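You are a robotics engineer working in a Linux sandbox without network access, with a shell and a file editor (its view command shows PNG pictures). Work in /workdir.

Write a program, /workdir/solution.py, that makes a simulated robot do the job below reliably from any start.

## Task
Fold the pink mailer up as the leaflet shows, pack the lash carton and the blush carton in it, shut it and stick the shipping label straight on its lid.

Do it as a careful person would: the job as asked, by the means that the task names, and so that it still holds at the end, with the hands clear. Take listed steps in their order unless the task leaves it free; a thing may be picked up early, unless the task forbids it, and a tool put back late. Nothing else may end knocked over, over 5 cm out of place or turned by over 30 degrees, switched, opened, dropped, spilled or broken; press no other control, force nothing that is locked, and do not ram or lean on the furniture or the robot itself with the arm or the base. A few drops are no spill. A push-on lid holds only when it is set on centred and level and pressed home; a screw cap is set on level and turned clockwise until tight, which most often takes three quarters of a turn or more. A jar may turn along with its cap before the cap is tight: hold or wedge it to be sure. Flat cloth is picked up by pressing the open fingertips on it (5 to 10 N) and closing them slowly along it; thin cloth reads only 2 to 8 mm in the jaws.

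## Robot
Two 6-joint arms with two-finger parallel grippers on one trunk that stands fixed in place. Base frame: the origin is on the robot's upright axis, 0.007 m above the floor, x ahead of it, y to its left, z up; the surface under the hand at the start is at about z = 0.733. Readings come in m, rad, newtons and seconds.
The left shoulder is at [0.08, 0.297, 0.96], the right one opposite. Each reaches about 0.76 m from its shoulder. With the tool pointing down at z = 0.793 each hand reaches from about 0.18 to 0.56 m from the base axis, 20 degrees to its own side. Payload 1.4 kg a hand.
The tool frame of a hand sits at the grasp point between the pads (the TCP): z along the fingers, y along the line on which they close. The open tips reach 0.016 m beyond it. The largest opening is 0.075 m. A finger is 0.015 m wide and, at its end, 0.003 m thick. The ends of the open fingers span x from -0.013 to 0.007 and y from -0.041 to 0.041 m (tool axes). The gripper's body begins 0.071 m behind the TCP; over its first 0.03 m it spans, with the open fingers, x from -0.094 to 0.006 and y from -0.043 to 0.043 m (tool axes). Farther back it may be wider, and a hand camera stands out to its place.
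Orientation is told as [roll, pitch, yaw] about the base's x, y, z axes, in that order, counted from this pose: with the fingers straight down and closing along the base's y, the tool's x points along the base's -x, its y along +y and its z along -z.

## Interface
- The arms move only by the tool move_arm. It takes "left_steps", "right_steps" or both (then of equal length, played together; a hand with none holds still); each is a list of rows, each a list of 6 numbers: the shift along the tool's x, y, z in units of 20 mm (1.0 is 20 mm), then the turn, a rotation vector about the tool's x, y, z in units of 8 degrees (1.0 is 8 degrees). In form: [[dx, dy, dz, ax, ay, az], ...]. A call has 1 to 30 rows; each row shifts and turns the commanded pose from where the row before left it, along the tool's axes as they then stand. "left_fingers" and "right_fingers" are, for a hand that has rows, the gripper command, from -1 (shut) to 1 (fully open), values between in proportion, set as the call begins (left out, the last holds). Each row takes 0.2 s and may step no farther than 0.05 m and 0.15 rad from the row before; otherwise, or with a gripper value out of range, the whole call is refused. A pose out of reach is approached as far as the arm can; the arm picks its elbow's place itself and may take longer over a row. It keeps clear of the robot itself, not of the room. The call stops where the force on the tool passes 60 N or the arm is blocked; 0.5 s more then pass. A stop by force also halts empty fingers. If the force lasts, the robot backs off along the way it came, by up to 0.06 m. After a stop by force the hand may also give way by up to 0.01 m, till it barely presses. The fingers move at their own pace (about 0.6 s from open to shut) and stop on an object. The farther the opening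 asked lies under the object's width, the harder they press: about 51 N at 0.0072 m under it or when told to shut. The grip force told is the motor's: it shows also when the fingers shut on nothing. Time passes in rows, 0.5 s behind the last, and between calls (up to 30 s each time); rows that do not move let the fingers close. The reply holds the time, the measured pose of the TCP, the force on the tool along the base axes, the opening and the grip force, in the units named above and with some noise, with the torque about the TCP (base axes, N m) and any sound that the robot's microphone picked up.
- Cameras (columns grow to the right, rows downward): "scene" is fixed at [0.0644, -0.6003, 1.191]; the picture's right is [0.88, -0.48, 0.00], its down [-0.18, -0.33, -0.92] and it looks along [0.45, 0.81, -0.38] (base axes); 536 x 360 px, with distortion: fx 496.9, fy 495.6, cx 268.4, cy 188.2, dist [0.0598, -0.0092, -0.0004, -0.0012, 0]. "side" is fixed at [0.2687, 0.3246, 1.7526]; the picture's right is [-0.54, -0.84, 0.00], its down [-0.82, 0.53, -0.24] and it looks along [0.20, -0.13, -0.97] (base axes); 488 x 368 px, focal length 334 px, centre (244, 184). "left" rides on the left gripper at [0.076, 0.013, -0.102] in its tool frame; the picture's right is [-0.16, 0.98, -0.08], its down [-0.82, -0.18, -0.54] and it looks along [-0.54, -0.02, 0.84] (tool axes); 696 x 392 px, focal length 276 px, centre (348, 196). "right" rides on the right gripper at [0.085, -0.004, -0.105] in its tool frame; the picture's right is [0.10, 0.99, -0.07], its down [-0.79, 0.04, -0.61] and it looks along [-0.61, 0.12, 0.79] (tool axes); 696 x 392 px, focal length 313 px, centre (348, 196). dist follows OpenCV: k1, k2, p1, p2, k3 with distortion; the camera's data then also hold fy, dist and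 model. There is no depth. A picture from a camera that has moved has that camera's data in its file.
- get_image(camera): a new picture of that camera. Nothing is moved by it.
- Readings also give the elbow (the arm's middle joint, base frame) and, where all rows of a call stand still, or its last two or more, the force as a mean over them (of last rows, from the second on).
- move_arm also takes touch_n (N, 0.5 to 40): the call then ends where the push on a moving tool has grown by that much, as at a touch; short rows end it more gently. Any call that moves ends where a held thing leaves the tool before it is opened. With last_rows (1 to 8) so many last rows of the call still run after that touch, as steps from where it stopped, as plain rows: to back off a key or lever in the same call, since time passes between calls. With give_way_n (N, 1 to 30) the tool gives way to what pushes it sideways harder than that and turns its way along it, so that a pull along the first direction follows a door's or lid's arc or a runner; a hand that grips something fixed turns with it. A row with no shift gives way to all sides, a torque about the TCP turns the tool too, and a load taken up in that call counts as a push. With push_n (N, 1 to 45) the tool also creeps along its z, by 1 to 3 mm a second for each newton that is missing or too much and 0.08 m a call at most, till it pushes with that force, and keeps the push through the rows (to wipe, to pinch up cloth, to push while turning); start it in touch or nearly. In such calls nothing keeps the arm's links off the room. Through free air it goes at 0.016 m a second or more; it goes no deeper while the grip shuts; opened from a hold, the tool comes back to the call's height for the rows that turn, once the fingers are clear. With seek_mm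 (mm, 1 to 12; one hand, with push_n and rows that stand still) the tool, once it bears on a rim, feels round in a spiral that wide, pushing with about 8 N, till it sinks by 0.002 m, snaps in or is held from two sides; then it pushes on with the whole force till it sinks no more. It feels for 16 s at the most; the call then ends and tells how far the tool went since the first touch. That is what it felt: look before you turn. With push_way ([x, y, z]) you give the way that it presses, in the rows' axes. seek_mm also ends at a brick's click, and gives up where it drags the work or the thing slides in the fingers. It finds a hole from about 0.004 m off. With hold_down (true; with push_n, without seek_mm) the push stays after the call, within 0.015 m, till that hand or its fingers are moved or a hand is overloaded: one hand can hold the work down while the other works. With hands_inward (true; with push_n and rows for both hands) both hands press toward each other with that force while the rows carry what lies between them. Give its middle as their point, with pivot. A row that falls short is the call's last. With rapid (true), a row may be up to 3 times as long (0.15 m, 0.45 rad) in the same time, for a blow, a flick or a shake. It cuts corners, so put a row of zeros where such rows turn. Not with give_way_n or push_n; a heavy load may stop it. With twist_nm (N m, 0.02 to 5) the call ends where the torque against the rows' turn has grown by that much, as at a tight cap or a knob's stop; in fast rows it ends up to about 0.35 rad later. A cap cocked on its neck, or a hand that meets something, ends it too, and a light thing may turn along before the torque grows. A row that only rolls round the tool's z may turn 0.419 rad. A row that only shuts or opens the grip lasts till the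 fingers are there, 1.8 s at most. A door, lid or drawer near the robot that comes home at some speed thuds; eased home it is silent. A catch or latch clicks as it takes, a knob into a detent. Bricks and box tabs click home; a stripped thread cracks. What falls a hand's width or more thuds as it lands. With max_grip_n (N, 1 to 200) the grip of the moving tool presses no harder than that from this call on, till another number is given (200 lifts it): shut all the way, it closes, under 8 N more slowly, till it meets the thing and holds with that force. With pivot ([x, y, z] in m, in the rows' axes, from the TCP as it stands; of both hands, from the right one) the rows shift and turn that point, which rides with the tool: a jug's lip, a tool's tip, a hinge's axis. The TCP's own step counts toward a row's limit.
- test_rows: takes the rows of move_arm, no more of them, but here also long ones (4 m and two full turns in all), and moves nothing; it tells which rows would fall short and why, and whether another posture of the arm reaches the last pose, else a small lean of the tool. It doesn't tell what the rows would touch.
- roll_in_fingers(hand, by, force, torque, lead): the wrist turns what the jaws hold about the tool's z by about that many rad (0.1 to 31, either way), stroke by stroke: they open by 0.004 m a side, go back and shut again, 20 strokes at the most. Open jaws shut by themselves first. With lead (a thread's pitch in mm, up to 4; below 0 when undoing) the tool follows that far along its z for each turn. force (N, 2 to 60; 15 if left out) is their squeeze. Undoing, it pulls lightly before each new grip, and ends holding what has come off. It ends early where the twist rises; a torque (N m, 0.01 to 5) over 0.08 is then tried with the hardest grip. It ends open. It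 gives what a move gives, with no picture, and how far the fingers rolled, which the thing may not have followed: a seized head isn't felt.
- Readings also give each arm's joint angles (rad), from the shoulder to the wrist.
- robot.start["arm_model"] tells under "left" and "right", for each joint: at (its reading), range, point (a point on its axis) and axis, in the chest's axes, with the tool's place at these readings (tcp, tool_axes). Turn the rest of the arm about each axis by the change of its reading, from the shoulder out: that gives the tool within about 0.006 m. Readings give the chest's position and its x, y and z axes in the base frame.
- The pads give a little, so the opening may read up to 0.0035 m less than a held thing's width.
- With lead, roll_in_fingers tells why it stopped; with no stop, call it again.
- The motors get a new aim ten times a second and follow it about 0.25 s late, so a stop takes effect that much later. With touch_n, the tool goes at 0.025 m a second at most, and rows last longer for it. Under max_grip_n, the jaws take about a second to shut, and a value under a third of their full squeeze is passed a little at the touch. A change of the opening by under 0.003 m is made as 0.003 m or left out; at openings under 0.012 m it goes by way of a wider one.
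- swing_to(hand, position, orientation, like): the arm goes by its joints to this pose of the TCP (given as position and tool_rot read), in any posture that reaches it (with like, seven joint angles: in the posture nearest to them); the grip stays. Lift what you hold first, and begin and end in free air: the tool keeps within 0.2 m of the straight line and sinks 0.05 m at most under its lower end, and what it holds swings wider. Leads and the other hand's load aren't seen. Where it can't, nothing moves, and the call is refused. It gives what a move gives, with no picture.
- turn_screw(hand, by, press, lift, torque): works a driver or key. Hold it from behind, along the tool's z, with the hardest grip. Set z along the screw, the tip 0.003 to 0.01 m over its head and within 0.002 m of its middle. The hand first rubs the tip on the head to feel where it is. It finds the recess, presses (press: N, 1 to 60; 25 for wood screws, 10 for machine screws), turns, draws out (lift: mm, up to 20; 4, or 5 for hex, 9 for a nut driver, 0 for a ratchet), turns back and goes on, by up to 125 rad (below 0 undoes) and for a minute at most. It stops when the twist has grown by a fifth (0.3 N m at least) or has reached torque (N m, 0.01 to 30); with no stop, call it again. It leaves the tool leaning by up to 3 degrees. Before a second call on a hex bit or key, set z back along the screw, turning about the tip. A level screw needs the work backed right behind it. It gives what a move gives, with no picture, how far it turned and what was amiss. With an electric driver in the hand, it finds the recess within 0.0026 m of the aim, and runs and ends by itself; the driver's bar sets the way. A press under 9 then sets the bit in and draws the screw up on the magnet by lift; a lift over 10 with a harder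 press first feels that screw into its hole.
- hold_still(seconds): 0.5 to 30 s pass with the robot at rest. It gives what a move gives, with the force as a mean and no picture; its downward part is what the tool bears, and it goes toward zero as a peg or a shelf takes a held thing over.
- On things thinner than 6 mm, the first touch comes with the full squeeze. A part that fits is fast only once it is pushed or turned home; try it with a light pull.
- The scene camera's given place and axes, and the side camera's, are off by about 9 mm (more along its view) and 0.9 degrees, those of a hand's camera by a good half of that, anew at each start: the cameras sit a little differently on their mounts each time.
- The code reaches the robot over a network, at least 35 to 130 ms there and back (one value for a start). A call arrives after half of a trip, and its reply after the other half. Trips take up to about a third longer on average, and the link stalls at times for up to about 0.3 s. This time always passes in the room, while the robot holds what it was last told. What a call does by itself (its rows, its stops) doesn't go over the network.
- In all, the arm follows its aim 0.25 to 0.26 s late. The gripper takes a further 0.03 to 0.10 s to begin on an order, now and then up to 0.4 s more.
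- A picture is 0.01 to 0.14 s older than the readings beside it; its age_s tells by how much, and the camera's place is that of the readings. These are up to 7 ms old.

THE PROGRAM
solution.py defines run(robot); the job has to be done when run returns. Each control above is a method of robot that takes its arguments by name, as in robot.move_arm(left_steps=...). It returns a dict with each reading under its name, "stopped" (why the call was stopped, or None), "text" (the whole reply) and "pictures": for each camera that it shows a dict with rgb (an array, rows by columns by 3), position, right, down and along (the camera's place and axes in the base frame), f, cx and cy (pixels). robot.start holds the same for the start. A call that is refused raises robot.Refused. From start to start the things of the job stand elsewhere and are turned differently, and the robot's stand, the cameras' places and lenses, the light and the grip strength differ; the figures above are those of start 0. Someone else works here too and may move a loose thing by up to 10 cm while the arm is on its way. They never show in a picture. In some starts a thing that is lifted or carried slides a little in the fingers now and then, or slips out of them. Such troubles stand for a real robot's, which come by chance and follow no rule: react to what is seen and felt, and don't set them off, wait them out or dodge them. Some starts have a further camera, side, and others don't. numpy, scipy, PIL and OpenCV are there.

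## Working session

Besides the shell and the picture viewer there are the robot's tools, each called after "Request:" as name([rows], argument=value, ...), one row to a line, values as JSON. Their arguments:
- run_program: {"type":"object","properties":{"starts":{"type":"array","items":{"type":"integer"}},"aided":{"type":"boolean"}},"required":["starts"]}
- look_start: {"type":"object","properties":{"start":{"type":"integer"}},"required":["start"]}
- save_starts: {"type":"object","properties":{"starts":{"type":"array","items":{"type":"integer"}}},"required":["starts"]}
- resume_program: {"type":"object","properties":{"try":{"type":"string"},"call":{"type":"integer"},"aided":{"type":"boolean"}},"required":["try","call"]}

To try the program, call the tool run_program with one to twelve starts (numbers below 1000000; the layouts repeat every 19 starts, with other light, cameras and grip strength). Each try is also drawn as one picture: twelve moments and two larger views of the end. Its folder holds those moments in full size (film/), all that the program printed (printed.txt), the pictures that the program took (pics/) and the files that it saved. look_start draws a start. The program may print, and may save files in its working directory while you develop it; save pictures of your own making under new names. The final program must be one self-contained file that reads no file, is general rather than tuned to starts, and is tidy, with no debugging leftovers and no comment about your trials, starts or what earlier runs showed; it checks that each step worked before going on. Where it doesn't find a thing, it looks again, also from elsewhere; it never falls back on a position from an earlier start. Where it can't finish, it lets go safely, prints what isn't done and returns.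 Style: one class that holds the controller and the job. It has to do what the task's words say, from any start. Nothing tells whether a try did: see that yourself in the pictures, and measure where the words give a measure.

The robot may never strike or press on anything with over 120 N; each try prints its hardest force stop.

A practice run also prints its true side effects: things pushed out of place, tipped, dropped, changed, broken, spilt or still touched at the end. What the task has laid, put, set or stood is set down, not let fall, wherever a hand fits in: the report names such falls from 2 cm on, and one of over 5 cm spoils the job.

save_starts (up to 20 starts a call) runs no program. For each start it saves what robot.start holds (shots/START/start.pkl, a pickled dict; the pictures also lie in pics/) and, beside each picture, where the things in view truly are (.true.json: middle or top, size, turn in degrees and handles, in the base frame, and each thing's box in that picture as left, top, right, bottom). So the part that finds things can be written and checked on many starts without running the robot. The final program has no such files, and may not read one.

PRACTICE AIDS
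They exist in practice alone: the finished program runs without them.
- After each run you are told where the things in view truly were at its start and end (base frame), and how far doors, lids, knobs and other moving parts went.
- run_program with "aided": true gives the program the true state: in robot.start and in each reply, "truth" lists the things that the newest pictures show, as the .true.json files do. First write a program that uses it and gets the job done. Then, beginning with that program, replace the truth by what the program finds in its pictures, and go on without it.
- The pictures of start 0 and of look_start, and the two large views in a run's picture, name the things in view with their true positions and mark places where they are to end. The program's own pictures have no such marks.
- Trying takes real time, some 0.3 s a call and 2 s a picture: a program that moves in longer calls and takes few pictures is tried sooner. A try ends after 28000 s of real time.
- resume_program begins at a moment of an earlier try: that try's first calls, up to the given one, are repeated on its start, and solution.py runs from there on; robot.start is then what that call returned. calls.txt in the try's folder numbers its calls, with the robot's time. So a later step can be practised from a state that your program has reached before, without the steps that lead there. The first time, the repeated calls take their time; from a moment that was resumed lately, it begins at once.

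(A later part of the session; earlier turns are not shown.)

```bash
cd /workdir && python3 - <<'EOF'
from ed import sub
sub('e_fold','''status(self, "lifted", other); snap(self, "F")
''','''status(self, "lifted", other); snap(self, "F")
        require(self.opening(other) > 1, "the front wall slipped out of the jaws")
''')
EOF
./m.sh walls n=9 nokeep=1 k=2 fails=1 2>&1 | H='lbe|lfe|l|llw|rlw' W=200 ./y.sh | sed -n '/ lifted/,/soft/p' | sed -E 's/right_//g; s/left_//g' | head -14; grep -h "left the tool" runs/119*/out.txt | wc -l; grep -h -A1 "left the tool" runs/119*/out.txt | grep -v "^--\|left the tool" | ./z.sh | cut -c1-50 | tr '\n' ';'
```

```text
30 lifted l[-1 -3 -4] w2.7 box[-1 -6 37] -2 tilt3 bw=85 fw=46 rbe=81 rfe=85 BENT{'l': 4} | 
31 at r[1 -1 1] w66.0 box[-1 -6 36] -2 tilt3 bw=85 fw=46 rbe=81 rfe=84 | 
33 pinch r[-9 3 7] w2.4 l[4 0 0] w2.5 box[4 0 1] -1 tilt1 bw=83 fw=88 rbe=81 rfe=84 row=33 rwt=3 BENT{'l': 5} | R.fin>inner:1 R.pad>inner:9
34 up r[7 2 -6] w2.4 l[5 -2 1] w2.6 box[5 -2 2] -1 tilt1 bw=82 fw=88 rbe=90 rfe=90 row=90 rwt=4 | 
36 off r[-2 1 0] w30.0 l[6 -5 0] w2.5 box[5 -5 0] -1 bw=82 fw=87 rbe=81 rfe=85 row=46 | 
38 seen 0% bw=82 fw=88 rbe=81 rfe=85 row=46 | 
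39 under r[1 2 2] w0.0 bw=82 fw=88 rbe=81 rfe=85 row=45 | 
40 up r[-4 3 5] w0.0 bw=81 fw=88 rbe=90 rfe=90 riw=4 row=90 rwt=6 | R.fin>inner:1 R.tip>inner:1
41 open r[-6 2 3] w63.9 bw=81 fw=88 rbe=90 rfe=90 riw=9 row=90 rwt=10 | R.tip>inner:3
42 55 r[2 1 -1] w63.9 bw=81 fw=88 rbe=90 rfe=90 riw=12 row=90 rwt=40 | R.tip>inner:3
43 105 r[0 1 0] w58.1 box[-1 0 0] 0 bw=82 fw=88 rbe=89 rfe=89 riw=20 row=90 rwt=80 | R.tip>inner:4
44 48 r[2 -1 -6] w48.0 box[-1 0 0] 0 bw=84 fw=88 rbe=89 rfe=89 riw=42 row=88 rwt=93 | R.tip>inner:5 R.pad>inner:5
45 38 r[0 -6 -6] w38.1 box[-1 -1 0] 0 bw=84 fw=88 rbe=89 rfe=89 riw=56 row=88 rwt=94 | R.pad>inner:4 R.pad>outer:0
46 29 r[0 -9 -1] w29.2 box[-1 0 0] 0 bw=84 fw=88 rbe=89 rfe=89 riw=65 row=89 rwt=95 | R.pad>outer:4 R.pad>inner:3
7
299 lifted r[1 -2 -3] box[3 1 0] -1; g 43.6 45.1 4.3;186 seen 2% box[1 1 0] 1 l=-35;214 29 r[0 -11 -6] box[1 2 1] 1; g 48.7 47.7 3.8;240 seen 2% ri-15 box[3 0 0] 0 l=-26; g 48.5 47.300000000000004 3.5;
```

```bash
cd /workdir && for o in "crease=.6" "muc=.35"; do ./m.sh walls n=9 nokeep=1 k=2 fails=1 $o 2>&1 | H='lbe|lfe|l|llw|rlw|rfe|rbe|fw' W=200 ./y.sh | grep -E " 29 |soft|palm|pressed|TROU|DONE|GHOST|heard|FEED" | sed -E 's/right_//g; s/left_//g; s/ box\[[^]]*\] -?[0-9]+//' | head -14; done; grep -h "\] 105 " runs/119*/out.txt | sed -E 's/.* 105 (.).*/\1 &/' | awk '{h=$1; for(i=1;i<=NF;i++) if($i~"^"h"wt=") printf "%s ", $i}'
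```

```text
46 29 r[0 -9 -3] w29.2 bw=84 riw=68 row=89 rwt=93 | R.pad>outer:4 R.pad>inner:2
 ! 47 239.0 ['heard: click, click']
47 soft 24 r[0 -8 -4] w8.8 bw=84 riw=91 row=89 rwt=90 | R.pad>outer:26 R.pad>inner:31 R.fin>inner:14
48 palm 15 r[-2 -1 0] w15.0 bw=84 riw=91 row=89 rwt=90 | R.pad>outer:25 R.pad>inner:24
49 palm 10.5 r[-2 -1 0] w10.5 bw=84 riw=91 row=89 rwt=90 | 
104 29 l[1 -9 0] w29.2 bw=85 liw=59 low=90 lwt=99 riw=90 row=89 rwt=90 | L.pad>outer:4 L.pad>inner:2
 ! 105 326.0 ['heard: click, click']
105 soft 24 l[0 -6 -1] w8.8 bw=90 liw=91 low=89 lwt=90 riw=90 row=89 rwt=90 | L.pad>outer:25 L.pad>inner:26 L.fin>inner:9
106 palm 15 l[3 1 2] w15.0 bw=90 liw=90 low=89 lwt=90 riw=90 row=89 rwt=90 | L.pad>outer:25 L.pad>inner:24
107 palm 10.5 l[3 1 2] w10.5 bw=90 liw=90 low=89 lwt=90 riw=90 row=89 rwt=90 | L.pad>inner:1
DONE lside
46 29 r[-1 -9 0] w29.4 bw=86 riw=55 row=90 rwt=103 | R.pad>outer:3 R.pad>inner:3
 ! 47 239.0 ['heard: click, click']
47 soft 24 r[0 -7 -1] w8.8 bw=86 riw=91 row=89 rwt=90 | R.pad>outer:26 R.pad>inner:29 R.fin>inner:10
48 palm 15 r[-2 -1 1] w15.0 bw=86 riw=91 row=89 rwt=90 | R.pad>outer:25 R.pad>inner:24
49 palm 10.5 r[-3 -1 1] w10.5 bw=86 riw=91 row=89 rwt=90 | 
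104 29 l[1 -9 1] w29.3 bw=86 liw=55 low=90 lwt=103 riw=90 row=89 rwt=90 | L.pad>outer:5 L.pad>inner:3
 ! 105 325.8 ['heard: click, click']
105 soft 24 l[0 -6 -1] w8.8 bw=90 liw=91 low=89 lwt=90 riw=90 row=89 rwt=90 | L.pad>outer:25 L.pad>inner:27 L.fin>inner:9
106 palm 15 l[3 1 2] w15.0 bw=90 liw=90 low=89 lwt=90 riw=90 row=89 rwt=90 | L.pad>outer:24 L.pad>inner:18
107 palm 10.5 l[2 1 2] w10.5 bw=90 liw=90 low=89 lwt=90 riw=90 row=89 rwt=90 | 
DONE lside
rwt=88 lwt=93 rwt=88 lwt=92 rwt=69 rwt=90 lwt=95 rwt=87 lwt=92 rwt=91 lwt=93 rwt=71 rwt=91 lwt=92 rwt=90 lwt=93 rwt=86 lwt=94 rwt=84 lwt=94 rwt=92 lwt=94 
```

```bash
cd /workdir && python3 - <<'EOF'
from ed import sub
sub('e_fold','if 6 < self.opening(hand) < 13:','if 6 < self.opening(hand) < 13 and not self.clicked():')
EOF
./b.sh 99 && rm -rf src_v9 && cp -r src src_v9 && ./m.sh n=9 nokeep=1 crease=.6 2>&1 | grep -E "TROU|DONE|FAIL|Error|took"
```

```text
DONE shut
took 63 s
```

Request:
run_program(starts=[307,308,310,311,321,323,324,328,332,336,338,341], aided=true)

```text
start 307: the program ran to its end; ended at 593 s after 404 calls; force stops 0; side effects: none; picture: runs/125_start307/film.png
truly, at the start (base frame, m): pink mailer middle [0.447, 0.092, 0.732], turned -61.0 degrees; lash carton middle [0.367, 0.349, 0.739], turned -21.0 degrees; pink mailer inside top [0.45, 0.093, 0.733], turned -61.0 degrees; blush carton middle [0.655, 0.348, 0.739], turned 36.0 degrees; shipping label middle [0.482, -0.341, 0.805], turned -98.0 degrees; pink mailer front wall middle [0.37, 0.05, 0.732], turned to 0.0 degrees (shut 90.0, open 0.0); pink mailer right front ear middle [0.428, -0.055, 0.732], turned to -0.0 degrees (shut 90.0, open 0.0); pink mailer left wall top middle [0.368, 0.236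, 0.732], turned to 0.0 degrees (shut 90.0, open 0.0); pink mailer left inner wall middle [0.352, 0.266, 0.732], turned to 0.0 degrees (shut 90.0, open 0.0); pink mailer left outer wall middle [0.385, 0.206, 0.732], turned to -0.0 degrees (shut 90.0, open 0.0); pink mailer left front ear middle [0.313, 0.155, 0.732], turned to -0.0 degrees (shut 90.0, open 0.0); pink mailer left back ear middle [0.466, 0.238, 0.732], turned to 0.0 degrees (shut 90.0, open 0.0); pink mailer right outer wall middle [0.509, -0.023, 0.732], turned to -0.0 degrees (shut 90.0, open 0.0); pink mailer right wall top middle [0.526, -0.053, 0.732], turned to 0.0 degrees (shut 90.0, open 0.0); pink mailer right inner wall middle [0.542, -0.083, 0.732], turned to 0.0 degrees (shut 90.0, open 0.0); pink mailer back wall middle [0.524, 0.134, 0.732], turned to -0.0 degrees (shut 90.0, open 0.0)
truly, at the end (base frame, m): pink mailer middle [0.414, 0.034, 0.732], turned -74.0 degrees; lash carton middle [0.341, 0.398, 0.739], turned 19.0 degrees; pink mailer inside top [0.418, 0.035, 0.733], turned -74.0 degrees; blush carton middle [0.655, 0.348, 0.739], turned 36.0 degrees; shipping label middle [0.482, -0.341, 0.805], turned -98.0 degrees; pink mailer left lid wing middle [0.484, 0.168, 0.834], turned to 5.6 degrees (shut 90.0, open 0.0); pink mailer left inner wall middle [0.382, 0.147, 0.807], turned to 63.7 degrees (shut 90.0, open 0.0); pink mailer left wall top middle [0.376, 0.168, 0.784], turned to 24.7 degrees (shut 90.0, open 0.0); pink mailer right inner wall middle [0.446, -0.082, 0.796], turned to 59.4 degrees (shut 90.0, open 0.0); pink mailer right wall top middle [0.453, -0.107, 0.776], turned to 48.1 degrees (shut 90.0, open 0.0); pink mailer right front ear middle [0.395, -0.072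, 0.77], turned to 85.3 degrees (shut 90.0, open 0.0); pink mailer left back ear middle [0.422, 0.137, 0.765], turned to 84.8 degrees (shut 90.0, open 0.0); pink mailer left outer wall middle [0.382, 0.148, 0.756], turned to 50.4 degrees (shut 90.0, open 0.0); pink mailer right outer wall middle [0.447, -0.084, 0.752], turned to 40.2 degrees (shut 90.0, open 0.0); pink mailer left front ear middle [0.342, 0.115, 0.77], turned to 84.5 degrees (shut 90.0, open 0.0); pink mailer right back ear middle [0.474, -0.049, 0.765], turned to 86.5 degrees (shut 90.0, open 0.0)
truly, parts that move: pink mailer front wall turns from 90 (shut) to 0 (open) degrees: 0 at the start, 0 to 123.6 on the way, 64.6 at the end; pink mailer right front ear turns from 90 (shut) to 0 (open) degrees: -0 at the start, -1.3 to 169.2 on the way, 85.3 at the end; pink mailer left wall top turns from 90 (shut) to 0 (open) degrees: 0 at the start, -2.7 to 84.3 on the way, 24.7 at the end; pink mailer left inner wall turns from 90 (shut) to 0 (open) degrees: 0 at the start, 0 to 110.5 on the way, 63.7 at the end; pink mailer left outer wall turns from 90 (shut) to 0 (open) degrees: -0 at the start, -12 to 90.5 on the way, 50.4 at the end; pink mailer left front ear turns from 90 (shut) to 0 (open) degrees: -0 at the start, -0 to 161 on the way, 84.5 at the end; pink mailer left back ear turns from 90 (shut) to 0 (open) degrees: 0 at the start, -78.6 to 163.4 on the way, 84.8 at the end; pink mailer right outer wall turns from 90 (shut) to 0 (open) degrees: -0 at the start, -4.1 to 90.4 on the way, 40.2 at the end
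Trouble while folding the left side: the inner wall did not lock.
Trouble while folding the left side: the jaws did not get astride the side wall.
Trouble while folding the left side: the right hand missed the front wall.
Trouble while folding the left side: the right hand missed the front wall.

start 308: the program ran to its end; ended at 875 s after 595 calls; force stops 0; side effects: none; picture: runs/125_start308/film.png
truly, at the start (base frame, m): pink mailer middle [0.383, 0.061, 0.742], turned -61.0 degrees; lash carton middle [0.612, 0.334, 0.749], turned -119.0 degrees; pink mailer inside top [0.386, 0.063, 0.744], turned -61.0 degrees; blush carton middle [0.444, 0.355, 0.75], turned -107.0 degrees; shipping label middle [0.52, -0.219, 0.816], turned -123.0 degrees; pink mailer left inner wall middle [0.286, 0.235, 0.742], turned to 0.0 degrees (shut 90.0, open 0.0); pink mailer front wall middle [0.306, 0.019, 0.742], turned to 0.0 degrees (shut 90.0, open 0.0); pink mailer left wall top middle [0.303, 0.205, 0.742], turned to 0.0 degrees (shut 90.0, open 0.0); pink mailer left outer wall middle [0.32, 0.175, 0.742], turned to -0.0 degrees (shut 90.0, open 0.0); pink mailer right front ear middle [0.365, -0.086, 0.742], turned to -0.0 degrees (shut 90.0, open 0.0); pink mailer left back ear middle [0.4, 0.208, 0.742], turned to 0.0 degrees (shut 90.0, open 0.0); pink mailer left front ear middle [0.249, 0.124, 0.742], turned to -0.0 degrees (shut 90.0, open 0.0); pink mailer right outer wall middle [0.446, -0.053, 0.742], turned to -0.0 degrees (shut 90.0, open 0.0); pink mailer left lid wing middle [0.482, 0.242, 0.742], turned to 0.0 degrees (shut 90.0, open 0.0); pink mailer right wall top middle [0.463, -0.083, 0.742], turned to 0.0 degrees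 (shut 90.0, open 0.0); pink mailer back wall middle [0.46, 0.104, 0.742], turned to -0.0 degrees (shut 90.0, open 0.0)
truly, at the end (base frame, m): shipping label middle [0.423, 0.103, 0.805], turned -89.0 degrees; pink mailer left wall top middle [0.421, 0.199, 0.806], turned to 86.4 degrees (shut 90.0, open 0.0); pink mailer right wall top middle [0.423, 0.008, 0.806], turned to 89.3 degrees (shut 90.0, open 0.0); pink mailer left inner wall middle [0.421, 0.195, 0.775], turned to 92.9 degrees (shut 90.0, open 0.0); pink mailer right outer wall middle [0.424, 0.005, 0.774], turned to 89.6 degrees (shut 90.0, open 0.0); pink mailer right inner wall middle [0.423, 0.012, 0.775], turned to 90.1 degrees (shut 90.0, open 0.0); pink mailer lid middle [0.423, 0.103, 0.803], turned to 91.5 degrees (shut 90.0, open 0.0); pink mailer tuck flap middle [0.368, 0.103, 0.773], turned to 88.1 degrees (shut 90.0, open 0.0); pink mailer front wall middle [0.365, 0.103, 0.774], turned to 89.4 degrees (shut 90.0, open 0.0); pink mailer back wall middle [0.478, 0.104, 0.774], turned to 91.0 degrees (shut 90.0, open 0.0); label feeder middle [0.553, -0.241, 0.778], turned -123.0 degrees; mailer leaflet middle [0.796, 0.146, 0.874], turned -88.0 degrees; wax strip box middle [0.806, 0.46, 0.816], turned -48.0 degrees
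truly, parts that move: pink mailer left inner wall turns from 90 (shut) to 0 (open) degrees: 0 at the start, 0 to 105.8 on the way, 92.9 at the end; pink mailer front wall turns from 90 (shut) to 0 (open) degrees: 0 at the start, 0 to 124.2 on the way, 89.4 at the end; pink mailer left wall top turns from 90 (shut) to 0 (open) degrees: 0 at the start, 0 to 99 on the way, 86.4 at the end; pink mailer left outer wall turns from 90 (shut) to 0 (open) degrees: -0 at the start, -5 to 90.4 on the way, 89.6 at the end; pink mailer right front ear turns from 90 (shut) to 0 (open) degrees: -0 at the start, -0 to 167.4 on the way, 89.5 at the end; pink mailer left back ear turns from 90 (shut) to 0 (open) degrees: 0 at the start, -77.2 to 172 on the way, 89.5 at the end; pink mailer left front ear turns from 90 (shut) to 0 (open) degrees: -0 at the start, -0 to 160.3 on the way, 89.5 at the end; pink mailer right outer wall turns from 90 (shut) to 0 (open) degrees: -0 at the start, -2.9 to 90.4 on the way, 89.6 at the end

start 310: the program ran to its end; ended at 974 s after 657 calls; force stops 0; side effects: none; picture: runs/125_start310/film.png
truly, at the start (base frame, m): pink mailer middle [0.543, -0.074, 0.745], turned 85.0 degrees; lash carton middle [0.442, 0.169, 0.751], turned 150.0 degrees; pink mailer inside top [0.539, -0.074, 0.746], turned 85.0 degrees; blush carton middle [0.713, 0.104, 0.752], turned -174.0 degrees; shipping label middle [0.279, -0.461, 0.818], turned -108.0 degrees; pink mailer left lid wing middle [0.359, -0.17, 0.745], turned to 0.0 degrees (shut 90.0, open 0.0); pink mailer tuck flap middle [0.286, -0.053, 0.745], turned to -0.0 degrees (shut 90.0, open 0.0); pink mailer lid middle [0.369, -0.06, 0.745], turned to -0.0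 degrees (shut 90.0, open 0.0); pink mailer left back ear middle [0.446, -0.187, 0.745], turned to 0.0 degrees (shut 90.0, open 0.0); pink mailer back wall middle [0.455, -0.067, 0.745], turned to -0.0 degrees (shut 90.0, open 0.0); pink mailer right lid wing middle [0.378, 0.05, 0.745], turned to 0.0 degrees (shut 90.0, open 0.0); pink mailer left outer wall middle [0.532, -0.204, 0.745], turned to -0.0 degrees (shut 90.0, open 0.0); pink mailer left wall top middle [0.529, -0.239, 0.745], turned to 0.0 degrees (shut 90.0, open 0.0); pink mailer left inner wall middle [0.526, -0.273, 0.745], turned to 0.0 degrees (shut 90.0, open 0.0); label feeder middle [0.317, -0.473, 0.781], turned -108.0 degrees; pink mailer right back ear middle [0.467, 0.052, 0.745], turned to 0.0 degrees (shut 90.0, open 0.0)
truly, at the end (base frame, m): shipping label middle [0.326, -0.477, 0.819], turned -106.0 degrees; pink mailer left wall top middle [0.432, 0.117, 0.808], turned to 85.8 degrees (shut 90.0, open 0.0); pink mailer left outer wall middle [0.432, 0.121, 0.776], turned to 89.6 degrees (shut 90.0, open 0.0); pink mailer left inner wall middle [0.432, 0.114, 0.777], turned to 93.6 degrees (shut 90.0, open 0.0); pink mailer lid middle [0.432, 0.022, 0.805], turned to 91.5 degrees (shut 90.0, open 0.0); pink mailer tuck flap middle [0.378, 0.022, 0.775], turned to 88.1 degrees (shut 90.0, open 0.0); pink mailer front wall middle [0.375, 0.022, 0.776], turned to 89.3 degrees (shut 90.0, open 0.0); pink mailer back wall middle [0.488, 0.022, 0.776], turned to 91.0 degrees (shut 90.0, open 0.0); label feeder middle [0.317, -0.473, 0.781], turned -108.0 degrees; pink mailer right wall top middle [0.431, -0.073, 0.808], turned to 87.3 degrees (shut 90.0, open 0.0); pink mailer right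 outer wall middle [0.431, -0.076, 0.776], turned to 89.6 degrees (shut 90.0, open 0.0); pink mailer right inner wall middle [0.431, -0.069, 0.777], turned to 92.0 degrees (shut 90.0, open 0.0)
truly, parts that move: pink mailer left lid wing turns from 90 (shut) to 0 (open) degrees: 0 at the start, 0 to 172 on the way, 91.5 at the end; pink mailer tuck flap turns from 90 (shut) to 0 (open) degrees: -0 at the start, -0 to 119.3 on the way, 88.1 at the end; pink mailer lid turns from 90 (shut) to 0 (open) degrees: -0 at the start, -66.4 to 91.5 on the way, 91.5 at the end; pink mailer left back ear turns from 90 (shut) to 0 (open) degrees: 0 at the start, -78.4 to 172 on the way, 89.5 at the end; pink mailer back wall turns from 90 (shut) to 0 (open) degrees: -0 at the start, -0 to 162.3 on the way, 91 at the end; pink mailer right lid wing turns from 90 (shut) to 0 (open) degrees: 0 at the start, 0 to 172 on the way, 96.7 at the end; pink mailer left outer wall turns from 90 (shut) to 0 (open) degrees: -0 at the start, -6.5 to 90.4 on the way, 89.6 at the end; pink mailer left wall top turns from 90 (shut) to 0 (open) degrees: 0 at the start, 0 to 98.3 on the way, 85.8 at the end
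Trouble while shutting the lid: the lid did not go down.
Trouble while shutting the lid: the lid did not go down.
Trouble while sticking the label on: the label was not seen in the jaws.
Trouble while sticking the label on: the label was not found on its feeder.
Trouble while sticking the label on: the label was not found on its feeder.

start 311: the program ran to its end; ended at 934 s after 656 calls; force stops 0; side effects: none; picture: runs/125_start311/film.png
truly, at the start (base frame, m): pink mailer middle [0.438, 0.067, 0.744], turned -120.0 degrees; lash carton middle [0.371, 0.334, 0.751], turned 91.0 degrees; pink mailer inside top [0.442, 0.065, 0.745], turned -120.0 degrees; blush carton middle [0.466, 0.375, 0.751], turned -131.0 degrees; shipping label middle [0.464, -0.27, 0.817], turned -65.0 degrees; pink mailer right front ear middle [0.303, 0.007, 0.744], turned to -0.0 degrees (shut 90.0, open 0.0); pink mailer right wall top middle [0.356, -0.076, 0.744], turned to 0.0 degrees (shut 90.0, open 0.0); pink mailer right outer wall middle [0.373, -0.045, 0.744], turned to -0.0 degrees (shut 90.0, open 0.0); pink mailer right inner wall middle [0.339, -0.105, 0.744], turned to 0.0 degrees (shut 90.0, open 0.0); pink mailer left front ear middle [0.423, 0.214, 0.744], turned to -0.0 degrees (shut 90.0, open 0.0); pink mailer front wall middle [0.362, 0.111, 0.744], turned to 0.0 degrees (shut 90.0, open 0.0); pink mailer right back ear middle [0.453, -0.08, 0.744], turned to 0.0 degrees (shut 90.0, open 0.0); pink mailer left outer wall middle [0.503, 0.18, 0.744], turned to -0.0 degrees (shut 90.0, open 0.0); pink mailer left wall top middle [0.521, 0.21, 0.744], turned to 0.0 degrees (shut 90.0, open 0.0); pink mailer left inner wall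 middle [0.538, 0.24, 0.744], turned to 0.0 degrees (shut 90.0, open 0.0); pink mailer back wall middle [0.515, 0.023, 0.744], turned to -0.0 degrees (shut 90.0, open 0.0)
truly, at the end (base frame, m): pink mailer middle [0.537, 0.313, 0.744], turned -109.0 degrees; lash carton middle [0.516, 0.28, 0.754], turned -109.0 degrees; pink mailer inside top [0.541, 0.312, 0.745], turned -109.0 degrees; blush carton middle [0.531, 0.369, 0.754], turned 67.0 degrees; shipping label middle [0.464, -0.27, 0.817], turned -65.0 degrees; pink mailer tuck flap middle [0.495, 0.327, 0.877], turned to 68.3 degrees (shut 90.0, open 0.0); pink mailer left lid wing middle [0.566, 0.391, 0.831], turned to 98.7 degrees (shut 90.0, open 0.0); pink mailer front wall middle [0.483, 0.331, 0.775], turned to 89.3 degrees (shut 90.0, open 0.0); pink mailer lid middle [0.555, 0.307, 0.847], turned to 43.4 degrees (shut 90.0, open 0.0); pink mailer left wall top middle [0.567, 0.403, 0.807], turned to 87.3 degrees (shut 90.0, open 0.0); pink mailer left front ear middle [0.537, 0.413, 0.774], turned to 89.5 degrees (shut 90.0, open 0.0); pink mailer left inner wall middle [0.566, 0.399, 0.776], turned to 92.1 degrees (shut 90.0, open 0.0); pink mailer left outer wall middle [0.568, 0.406, 0.775], turned to 89.6 degrees (shut 90.0, open 0.0); pink mailer right lid wing middle [0.512, 0.231, 0.831], turned to 93.5 degrees (shut 90.0, open 0.0); pink mailer right wall top middle [0.507, 0.223, 0.807], turned to 86.7 degrees (shut 90.0, open 0.0); pink mailer back wall middle [0.591, 0.295, 0.775], turned to 89.6 degrees (shut 90.0, open 0.0)
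truly, parts that move: pink mailer right front ear turns from 90 (shut) to 0 (open) degrees: -0 at the start, -0 to 168.9 on the way, 89.5 at the end; pink mailer right wall top turns from 90 (shut) to 0 (open) degrees: 0 at the start, 0 to 98.6 on the way, 86.7 at the end; pink mailer right outer wall turns from 90 (shut) to 0 (open) degrees: -0 at the start, -2.7 to 90.4 on the way, 89.6 at the end; pink mailer right inner wall turns from 90 (shut) to 0 (open) degrees: 0 at the start, -0.3 to 105.1 on the way, 92.6 at the end; pink mailer left front ear turns from 90 (shut) to 0 (open) degrees: -0 at the start, -0 to 156 on the way, 89.5 at the end; pink mailer front wall turns from 90 (shut) to 0 (open) degrees: 0 at the start, 0 to 125.2 on the way, 89.3 at the end; pink mailer right back ear turns from 90 (shut) to 0 (open) degrees: 0 at the start, -44.5 to 172 on the way, 89.5 at the end; pink mailer left outer wall turns from 90 (shut) to 0 (open) degrees: -0 at the start, -8.2 to 90.4 on the way, 89.6 at the end
Trouble while shutting the lid: the tuck flap did not stay in.
Trouble while shutting the lid: the tuck flap did not stay in.
Trouble while shutting the lid: the tuck flap did not stay in.
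Trouble while shutting the lid: the tuck flap did not stay in.

start 321: the program ran to its end; ended at 799 s after 528 calls; force stops 0; side effects: none; picture: runs/125_start321/film.png
truly, at the start (base frame, m): pink mailer middle [0.446, 0.031, 0.745], turned -128.0 degrees; lash carton middle [0.711, 0.212, 0.752], turned 154.0 degrees; pink mailer inside top [0.449, 0.029, 0.746], turned -128.0 degrees; blush carton middle [0.557, 0.375, 0.752], turned -151.0 degrees; shipping label middle [0.576, -0.304, 0.818], turned -112.0 degrees; pink mailer right inner wall middle [0.323, -0.126, 0.745], turned to 0.0 degrees (shut 90.0, open 0.0); pink mailer right wall top middle [0.344, -0.099, 0.745], turned to 0.0 degrees (shut 90.0, open 0.0); pink mailer right outer wall middle [0.366, -0.071, 0.745], turned to -0.0 degrees (shut 90.0, open 0.0); pink mailer right front ear middle [0.304, -0.01, 0.745], turned to -0.0 degrees (shut 90.0, open 0.0); pink mailer right back ear middle [0.44, -0.117, 0.745], turned to 0.0 degrees (shut 90.0, open 0.0); pink mailer left front ear middle [0.451, 0.179, 0.745], turned to -0.0 degrees (shut 90.0, open 0.0); pink mailer front wall middle [0.377, 0.085, 0.745], turned to 0.0 degrees (shut 90.0, open 0.0); pink mailer right lid wing middle [0.516, -0.163, 0.745], turned to 0.0 degrees (shut 90.0, open 0.0); pink mailer back wall middle [0.515, -0.023, 0.745], turned to -0.0 degrees (shut 90.0, open 0.0); pink mailer left outer wall middle [0.526, 0.134, 0.745], turned to -0.0 degrees (shut 90.0, open 0.0); pink mailer left wall top middle [0.547, 0.161, 0.745], turned to 0.0 degrees (shut 90.0, open 0.0)
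truly, at the end (base frame, m): shipping label middle [0.442, 0.022, 0.807], turned -95.0 degrees; pink mailer left wall top middle [0.454, 0.12, 0.808], turned to 87.1 degrees (shut 90.0, open 0.0); pink mailer left outer wall middle [0.454, 0.123, 0.776], turned to 89.6 degrees (shut 90.0, open 0.0); pink mailer right wall top middle [0.435, -0.07, 0.808], turned to 87.4 degrees (shut 90.0, open 0.0); pink mailer left inner wall middle [0.453, 0.116, 0.777], turned to 92.2 degrees (shut 90.0, open 0.0); pink mailer right outer wall middle [0.435, -0.073, 0.776], turned to 89.6 degrees (shut 90.0, open 0.0); pink mailer right inner wall middle [0.435, -0.066, 0.777], turned to 92.0 degrees (shut 90.0, open 0.0); pink mailer lid middle [0.445, 0.025, 0.805], turned to 91.4 degrees (shut 90.0, open 0.0); pink mailer front wall middle [0.388, 0.03, 0.776], turned to 89.4 degrees (shut 90.0, open 0.0); pink mailer tuck flap middle [0.391, 0.03, 0.775], turned to 88.1 degrees (shut 90.0, open 0.0); pink mailer back wall middle [0.5, 0.019, 0.776], turned to 91.0 degrees (shut 90.0, open 0.0); label feeder middle [0.613, -0.319, 0.781], turned -112.0 degrees
truly, parts that move: pink mailer right inner wall turns from 90 (shut) to 0 (open) degrees: 0 at the start, -0.2 to 106.4 on the way, 92 at the end; pink mailer right wall top turns from 90 (shut) to 0 (open) degrees: 0 at the start, 0 to 97.8 on the way, 87.4 at the end; pink mailer right outer wall turns from 90 (shut) to 0 (open) degrees: -0 at the start, -3.2 to 90.4 on the way, 89.6 at the end; pink mailer right front ear turns from 90 (shut) to 0 (open) degrees: -0 at the start, -0.1 to 165.4 on the way, 89.5 at the end; pink mailer right back ear turns from 90 (shut) to 0 (open) degrees: 0 at the start, -45.3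 to 163.5 on the way, 89.5 at the end; pink mailer left front ear turns from 90 (shut) to 0 (open) degrees: -0 at the start, -0 to 159.6 on the way, 89.5 at the end; pink mailer front wall turns from 90 (shut) to 0 (open) degrees: 0 at the start, 0 to 122 on the way, 89.4 at the end; pink mailer right lid wing turns from 90 (shut) to 0 (open) degrees: 0 at the start, 0 to 172 on the way, 92.4 at the end

start 323: the program ran to its end; ended at 763 s after 527 calls; force stops 0; side effects: none; picture: runs/125_start323/film.png
truly, at the start (base frame, m): pink mailer middle [0.448, 0.125, 0.734], turned -116.0 degrees; lash carton middle [0.499, 0.513, 0.742], turned -24.0 degrees; pink mailer inside top [0.452, 0.124, 0.736], turned -116.0 degrees; blush carton middle [0.406, 0.391, 0.741], turned -83.0 degrees; shipping label middle [0.472, -0.224, 0.808], turned -63.0 degrees; pink mailer right front ear middle [0.317, 0.057, 0.734], turned to -0.0 degrees (shut 90.0, open 0.0); pink mailer right inner wall middle [0.36, -0.053, 0.734], turned to 0.0 degrees (shut 90.0, open 0.0); pink mailer right wall top middle [0.375, -0.022, 0.734], turned to 0.0 degrees (shut 90.0, open 0.0); pink mailer right outer wall middle [0.39, 0.009, 0.734], turned to -0.0 degrees (shut 90.0, open 0.0); pink mailer right back ear middle [0.472, -0.021, 0.734], turned to 0.0 degrees (shut 90.0, open 0.0); pink mailer front wall middle [0.37, 0.164, 0.734], turned to 0.0 degrees (shut 90.0, open 0.0); pink mailer left front ear middle [0.424, 0.271, 0.734], turned to -0.0 degrees (shut 90.0, open 0.0); pink mailer left outer wall middle [0.506, 0.242, 0.734], turned to -0.0 degrees (shut 90.0, open 0.0); pink mailer back wall middle [0.527, 0.086, 0.734], turned to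 -0.0 degrees (shut 90.0, open 0.0); pink mailer left wall top middle [0.521, 0.273, 0.734], turned to 0.0 degrees (shut 90.0, open 0.0); label feeder middle [0.508, -0.206, 0.77], turned -63.0 degrees
truly, at the end (base frame, m): pink mailer middle [0.443, 0.09, 0.734], turned -90.0 degrees; shipping label middle [0.447, 0.091, 0.797], turned -88.0 degrees; pink mailer left wall top middle [0.443, 0.185, 0.798], turned to 86.5 degrees (shut 90.0, open 0.0); pink mailer left outer wall middle [0.443, 0.188, 0.766], turned to 89.6 degrees (shut 90.0, open 0.0); pink mailer left inner wall middle [0.443, 0.181, 0.767], turned to 92.8 degrees (shut 90.0, open 0.0); pink mailer right wall top middle [0.443, -0.005, 0.798], turned to 87.1 degrees (shut 90.0, open 0.0); label feeder middle [0.508, -0.206, 0.77], turned -63.0 degrees; pink mailer right outer wall middle [0.443, -0.009, 0.766], turned to 89.6 degrees (shut 90.0, open 0.0); pink mailer right inner wall middle [0.443, -0.001, 0.767], turned to 92.3 degrees (shut 90.0, open 0.0); pink mailer lid middle [0.443, 0.09, 0.795], turned to 91.4 degrees (shut 90.0, open 0.0); pink mailer front wall middle [0.386, 0.09, 0.766], turned to 89.3 degrees (shut 90.0, open 0.0); pink mailer tuck flap middle [0.389, 0.09, 0.765], turned to 88.2 degrees (shut 90.0, open 0.0); pink mailer back wall middle [0.499, 0.09, 0.766], turned to 91.0 degrees (shut 90.0, open 0.0)
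truly, parts that move: pink mailer right front ear turns from 90 (shut) to 0 (open) degrees: -0 at the start, -2.8 to 168.5 on the way, 89.5 at the end; pink mailer right inner wall turns from 90 (shut) to 0 (open) degrees: 0 at the start, 0 to 106.2 on the way, 92.3 at the end; pink mailer right wall top turns from 90 (shut) to 0 (open) degrees: 0 at the start, 0 to 97.9 on the way, 87.1 at the end; pink mailer right outer wall turns from 90 (shut) to 0 (open) degrees: -0 at the start, -2.6 to 90.4 on the way, 89.6 at the end; pink mailer right back ear turns from 90 (shut) to 0 (open) degrees: 0 at the start, -44.9 to 164.2 on the way, 89.5 at the end; pink mailer front wall turns from 90 (shut) to 0 (open) degrees: 0 at the start, 0 to 121.1 on the way, 89.3 at the end; pink mailer left front ear turns from 90 (shut) to 0 (open) degrees: -0 at the start, -0 to 159 on the way, 89.5 at the end; pink mailer left outer wall turns from 90 (shut) to 0 (open) degrees: -0 at the start, -6.3 to 90.4 on the way, 89.6 at the end

start 324: the program ran to its end; ended at 827 s after 585 calls; force stops 0; side effects: none; picture: runs/125_start324/film.png
truly, at the start (base frame, m): pink mailer middle [0.48, -0.071, 0.751], turned 98.0 degrees; lash carton middle [0.362, 0.16, 0.759], turned -79.0 degrees; pink mailer inside top [0.476, -0.072, 0.753], turned 98.0 degrees; blush carton middle [0.524, 0.339, 0.758], turned 86.0 degrees; shipping label middle [0.455, -0.429, 0.825], turned -96.0 degrees; pink mailer left back ear middle [0.41, -0.202, 0.751], turned to 0.0 degrees (shut 90.0, open 0.0); pink mailer left lid wing middle [0.321, -0.204, 0.751], turned to 0.0 degrees (shut 90.0, open 0.0); pink mailer back wall middle [0.393, -0.083, 0.751], turned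 to -0.0 degrees (shut 90.0, open 0.0); pink mailer lid middle [0.307, -0.094, 0.751], turned to -0.0 degrees (shut 90.0, open 0.0); pink mailer left outer wall middle [0.497, -0.2, 0.751], turned to -0.0 degrees (shut 90.0, open 0.0); pink mailer right back ear middle [0.378, 0.036, 0.751], turned to 0.0 degrees (shut 90.0, open 0.0); pink mailer right lid wing middle [0.292, 0.015, 0.751], turned to 0.0 degrees (shut 90.0, open 0.0); pink mailer left wall top middle [0.502, -0.235, 0.751], turned to 0.0 degrees (shut 90.0, open 0.0); pink mailer right inner wall middle [0.453, 0.126, 0.751], turned to 0.0 degrees (shut 90.0, open 0.0); pink mailer left inner wall middle [0.507, -0.268, 0.751], turned to 0.0 degrees (shut 90.0, open 0.0); pink mailer right wall top middle [0.458, 0.092, 0.751], turned to 0.0 degrees (shut 90.0, open 0.0)
truly, at the end (base frame, m): shipping label middle [0.395, 0.038, 0.813], turned -81.0 degrees; pink mailer left wall top middle [0.385, 0.133, 0.814], turned to 86.3 degrees (shut 90.0, open 0.0); pink mailer right wall top middle [0.416, -0.055, 0.814], turned to 85.5 degrees (shut 90.0, open 0.0); pink mailer right outer wall middle [0.417, -0.059, 0.783], turned to 89.6 degrees (shut 90.0, open 0.0); pink mailer right inner wall middle [0.416, -0.052, 0.784], turned to 93.8 degrees (shut 90.0, open 0.0); pink mailer lid middle [0.401, 0.039, 0.812], turned to 91.4 degrees (shut 90.0, open 0.0); pink mailer back wall middle [0.456, 0.048, 0.783], turned to 91.0 degrees (shut 90.0, open 0.0); pink mailer front wall middle [0.344, 0.029, 0.782], turned to 89.4 degrees (shut 90.0, open 0.0); pink mailer tuck flap middle [0.347, 0.03, 0.781], turned to 88.1 degrees (shut 90.0, open 0.0); label feeder middle [0.496, -0.433, 0.787],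 turned -96.0 degrees
truly, parts that move: pink mailer left back ear turns from 90 (shut) to 0 (open) degrees: 0 at the start, -77.7 to 172 on the way, 89.5 at the end; pink mailer left lid wing turns from 90 (shut) to 0 (open) degrees: 0 at the start, 0 to 172 on the way, 95 at the end; pink mailer back wall turns from 90 (shut) to 0 (open) degrees: -0 at the start, -0 to 162.1 on the way, 91 at the end; pink mailer lid turns from 90 (shut) to 0 (open) degrees: -0 at the start, -70.3 to 91.5 on the way, 91.4 at the end; pink mailer left outer wall turns from 90 (shut) to 0 (open) degrees: -0 at the start, -12.4 to 90.4 on the way, 89.6 at the end; pink mailer right back ear turns from 90 (shut) to 0 (open) degrees: 0 at the start, -44.3 to 164.3 on the way, 89.5 at the end; pink mailer right lid wing turns from 90 (shut) to 0 (open) degrees: 0 at the start, 0 to 172 on the way, 92.1 at the end; pink mailer left wall top turns from 90 (shut) to 0 (open) degrees: 0 at the start, 0 to 98.1 on the way, 86.3 at the end

start 328: the program ran to its end; ended at 956 s after 683 calls; force stops 0; side effects: none; picture: runs/125_start328/film.png
truly, at the start (base frame, m): pink mailer middle [0.424, 0.062, 0.737], turned 134.0 degrees; lash carton middle [0.475, 0.383, 0.744], turned 7.0 degrees; pink mailer inside top [0.421, 0.06, 0.738], turned 134.0 degrees; blush carton middle [0.636, 0.342, 0.745], turned -109.0 degrees; shipping label middle [0.467, -0.302, 0.81], turned -67.0 degrees; pink mailer lid middle [0.299, -0.06, 0.737], turned to -0.0 degrees (shut 90.0, open 0.0); pink mailer tuck flap middle [0.24, -0.118, 0.737], turned to -0.0 degrees (shut 90.0, open 0.0); pink mailer right lid wing middle [0.222, 0.019, 0.737], turned to 0.0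 degrees (shut 90.0, open 0.0); pink mailer back wall middle [0.361, 0.001, 0.737], turned to -0.0 degrees (shut 90.0, open 0.0); pink mailer right back ear middle [0.278, 0.087, 0.737], turned to 0.0 degrees (shut 90.0, open 0.0); pink mailer left lid wing middle [0.376, -0.139, 0.737], turned to 0.0 degrees (shut 90.0, open 0.0); pink mailer left back ear middle [0.446, -0.084, 0.737], turned to 0.0 degrees (shut 90.0, open 0.0); pink mailer right outer wall middle [0.333, 0.155, 0.737], turned to -0.0 degrees (shut 90.0, open 0.0); pink mailer right wall top middle [0.308, 0.18, 0.737], turned to -0.0 degrees (shut 90.0, open 0.0); pink mailer left outer wall middle [0.515, -0.03, 0.737], turned to -0.0 degrees (shut 90.0, open 0.0); pink mailer right inner wall middle [0.284, 0.204, 0.737], turned to 0.0 degrees (shut 90.0, open 0.0)
truly, at the end (base frame, m): shipping label middle [0.438, 0.037, 0.799], turned -87.0 degrees; pink mailer left wall top middle [0.432, 0.129, 0.8], turned to 84.7 degrees (shut 90.0, open 0.0); pink mailer left inner wall middle [0.432, 0.125, 0.769], turned to 94.6 degrees (shut 90.0, open 0.0); pink mailer right wall top middle [0.447, -0.061, 0.8], turned to 92.4 degrees (shut 90.0, open 0.0); pink mailer right outer wall middle [0.447, -0.064, 0.769], turned to 89.6 degrees (shut 90.0, open 0.0); pink mailer right inner wall middle [0.446, -0.057, 0.769], turned to 86.9 degrees (shut 90.0, open 0.0); label feeder middle [0.504, -0.286, 0.773], turned -67.0 degrees; pink mailer lid middle [0.44, 0.034, 0.797], turned to 91.5 degrees (shut 90.0, open 0.0); pink mailer back wall middle [0.495, 0.039, 0.768], turned to 90.9 degrees (shut 90.0, open 0.0); pink mailer tuck flap middle [0.386, 0.03, 0.767], turned to 88.1 degrees (shut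 90.0, open 0.0); pink mailer front wall middle [0.383, 0.03, 0.768], turned to 89.4 degrees (shut 90.0, open 0.0); mailer leaflet middle [0.796, 0.034, 0.868], turned -91.0 degrees
truly, parts that move: pink mailer lid turns from 90 (shut) to 0 (open) degrees: -0 at the start, -69 to 91.5 on the way, 91.5 at the end; pink mailer tuck flap turns from 90 (shut) to 0 (open) degrees: -0 at the start, -0 to 119.1 on the way, 88.1 at the end; pink mailer right lid wing turns from 90 (shut) to 0 (open) degrees: 0 at the start, 0 to 172 on the way, 92.4 at the end; pink mailer back wall turns from 90 (shut) to 0 (open) degrees: -0 at the start, -0 to 161.9 on the way, 90.9 at the end; pink mailer right back ear turns from 90 (shut) to 0 (open) degrees: 0 at the start, -43.7 to 169.6 on the way, 89.5 at the end; pink mailer left lid wing turns from 90 (shut) to 0 (open) degrees: 0 at the start, 0 to 172 on the way, 94.6 at the end; pink mailer left back ear turns from 90 (shut) to 0 (open) degrees: 0 at the start, -76.9 to 172 on the way, 89.5 at the end; pink mailer right outer wall turns from 90 (shut) to 0 (open) degrees: -0 at the start, -2.4 to 90.4 on the way, 89.6 at the end
Trouble while folding the left side: the inner wall did not lock.
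Trouble while folding the left side: the jaws did not get astride the side wall.
Trouble while shutting the lid: the lid did not go down.

start 332: the program ran to its end; ended at 637 s after 434 calls; force stops 0; side effects: none; picture: runs/125_start332/film.png
truly, at the start (base frame, m): pink mailer middle [0.439, 0.037, 0.74], turned -90.0 degrees; lash carton middle [0.579, 0.375, 0.748], turned 176.0 degrees; pink mailer inside top [0.443, 0.037, 0.742], turned -90.0 degrees; blush carton middle [0.627, 0.262, 0.748], turned -131.0 degrees; shipping label middle [0.562, -0.211, 0.814], turned -124.0 degrees; pink mailer right front ear middle [0.353, -0.083, 0.74], turned to -0.0 degrees (shut 90.0, open 0.0); pink mailer front wall middle [0.352, 0.037, 0.74], turned to 0.0 degrees (shut 90.0, open 0.0); pink mailer left front ear middle [0.353, 0.157, 0.74], turned to -0.0 degrees (shut 90.0, open 0.0); pink mailer right outer wall middle [0.44, -0.093, 0.74], turned to -0.0 degrees (shut 90.0, open 0.0); pink mailer right wall top middle [0.44, -0.128, 0.74], turned to 0.0 degrees (shut 90.0, open 0.0); pink mailer left outer wall middle [0.439, 0.167, 0.74], turned to -0.0 degrees (shut 90.0, open 0.0); pink mailer right inner wall middle [0.44, -0.162, 0.74], turned to 0.0 degrees (shut 90.0, open 0.0); pink mailer left wall top middle [0.439, 0.202, 0.74], turned to 0.0 degrees (shut 90.0, open 0.0); pink mailer left inner wall middle [0.439, 0.236, 0.74], turned to 0.0 degrees (shut 90.0, open 0.0); pink mailer right back ear middle [0.526, -0.083, 0.74], turned to 0.0 degrees (shut 90.0, open 0.0); pink mailer back wall middle [0.528, 0.037, 0.74], turned to -0.0 degrees (shut 90.0, open 0.0)
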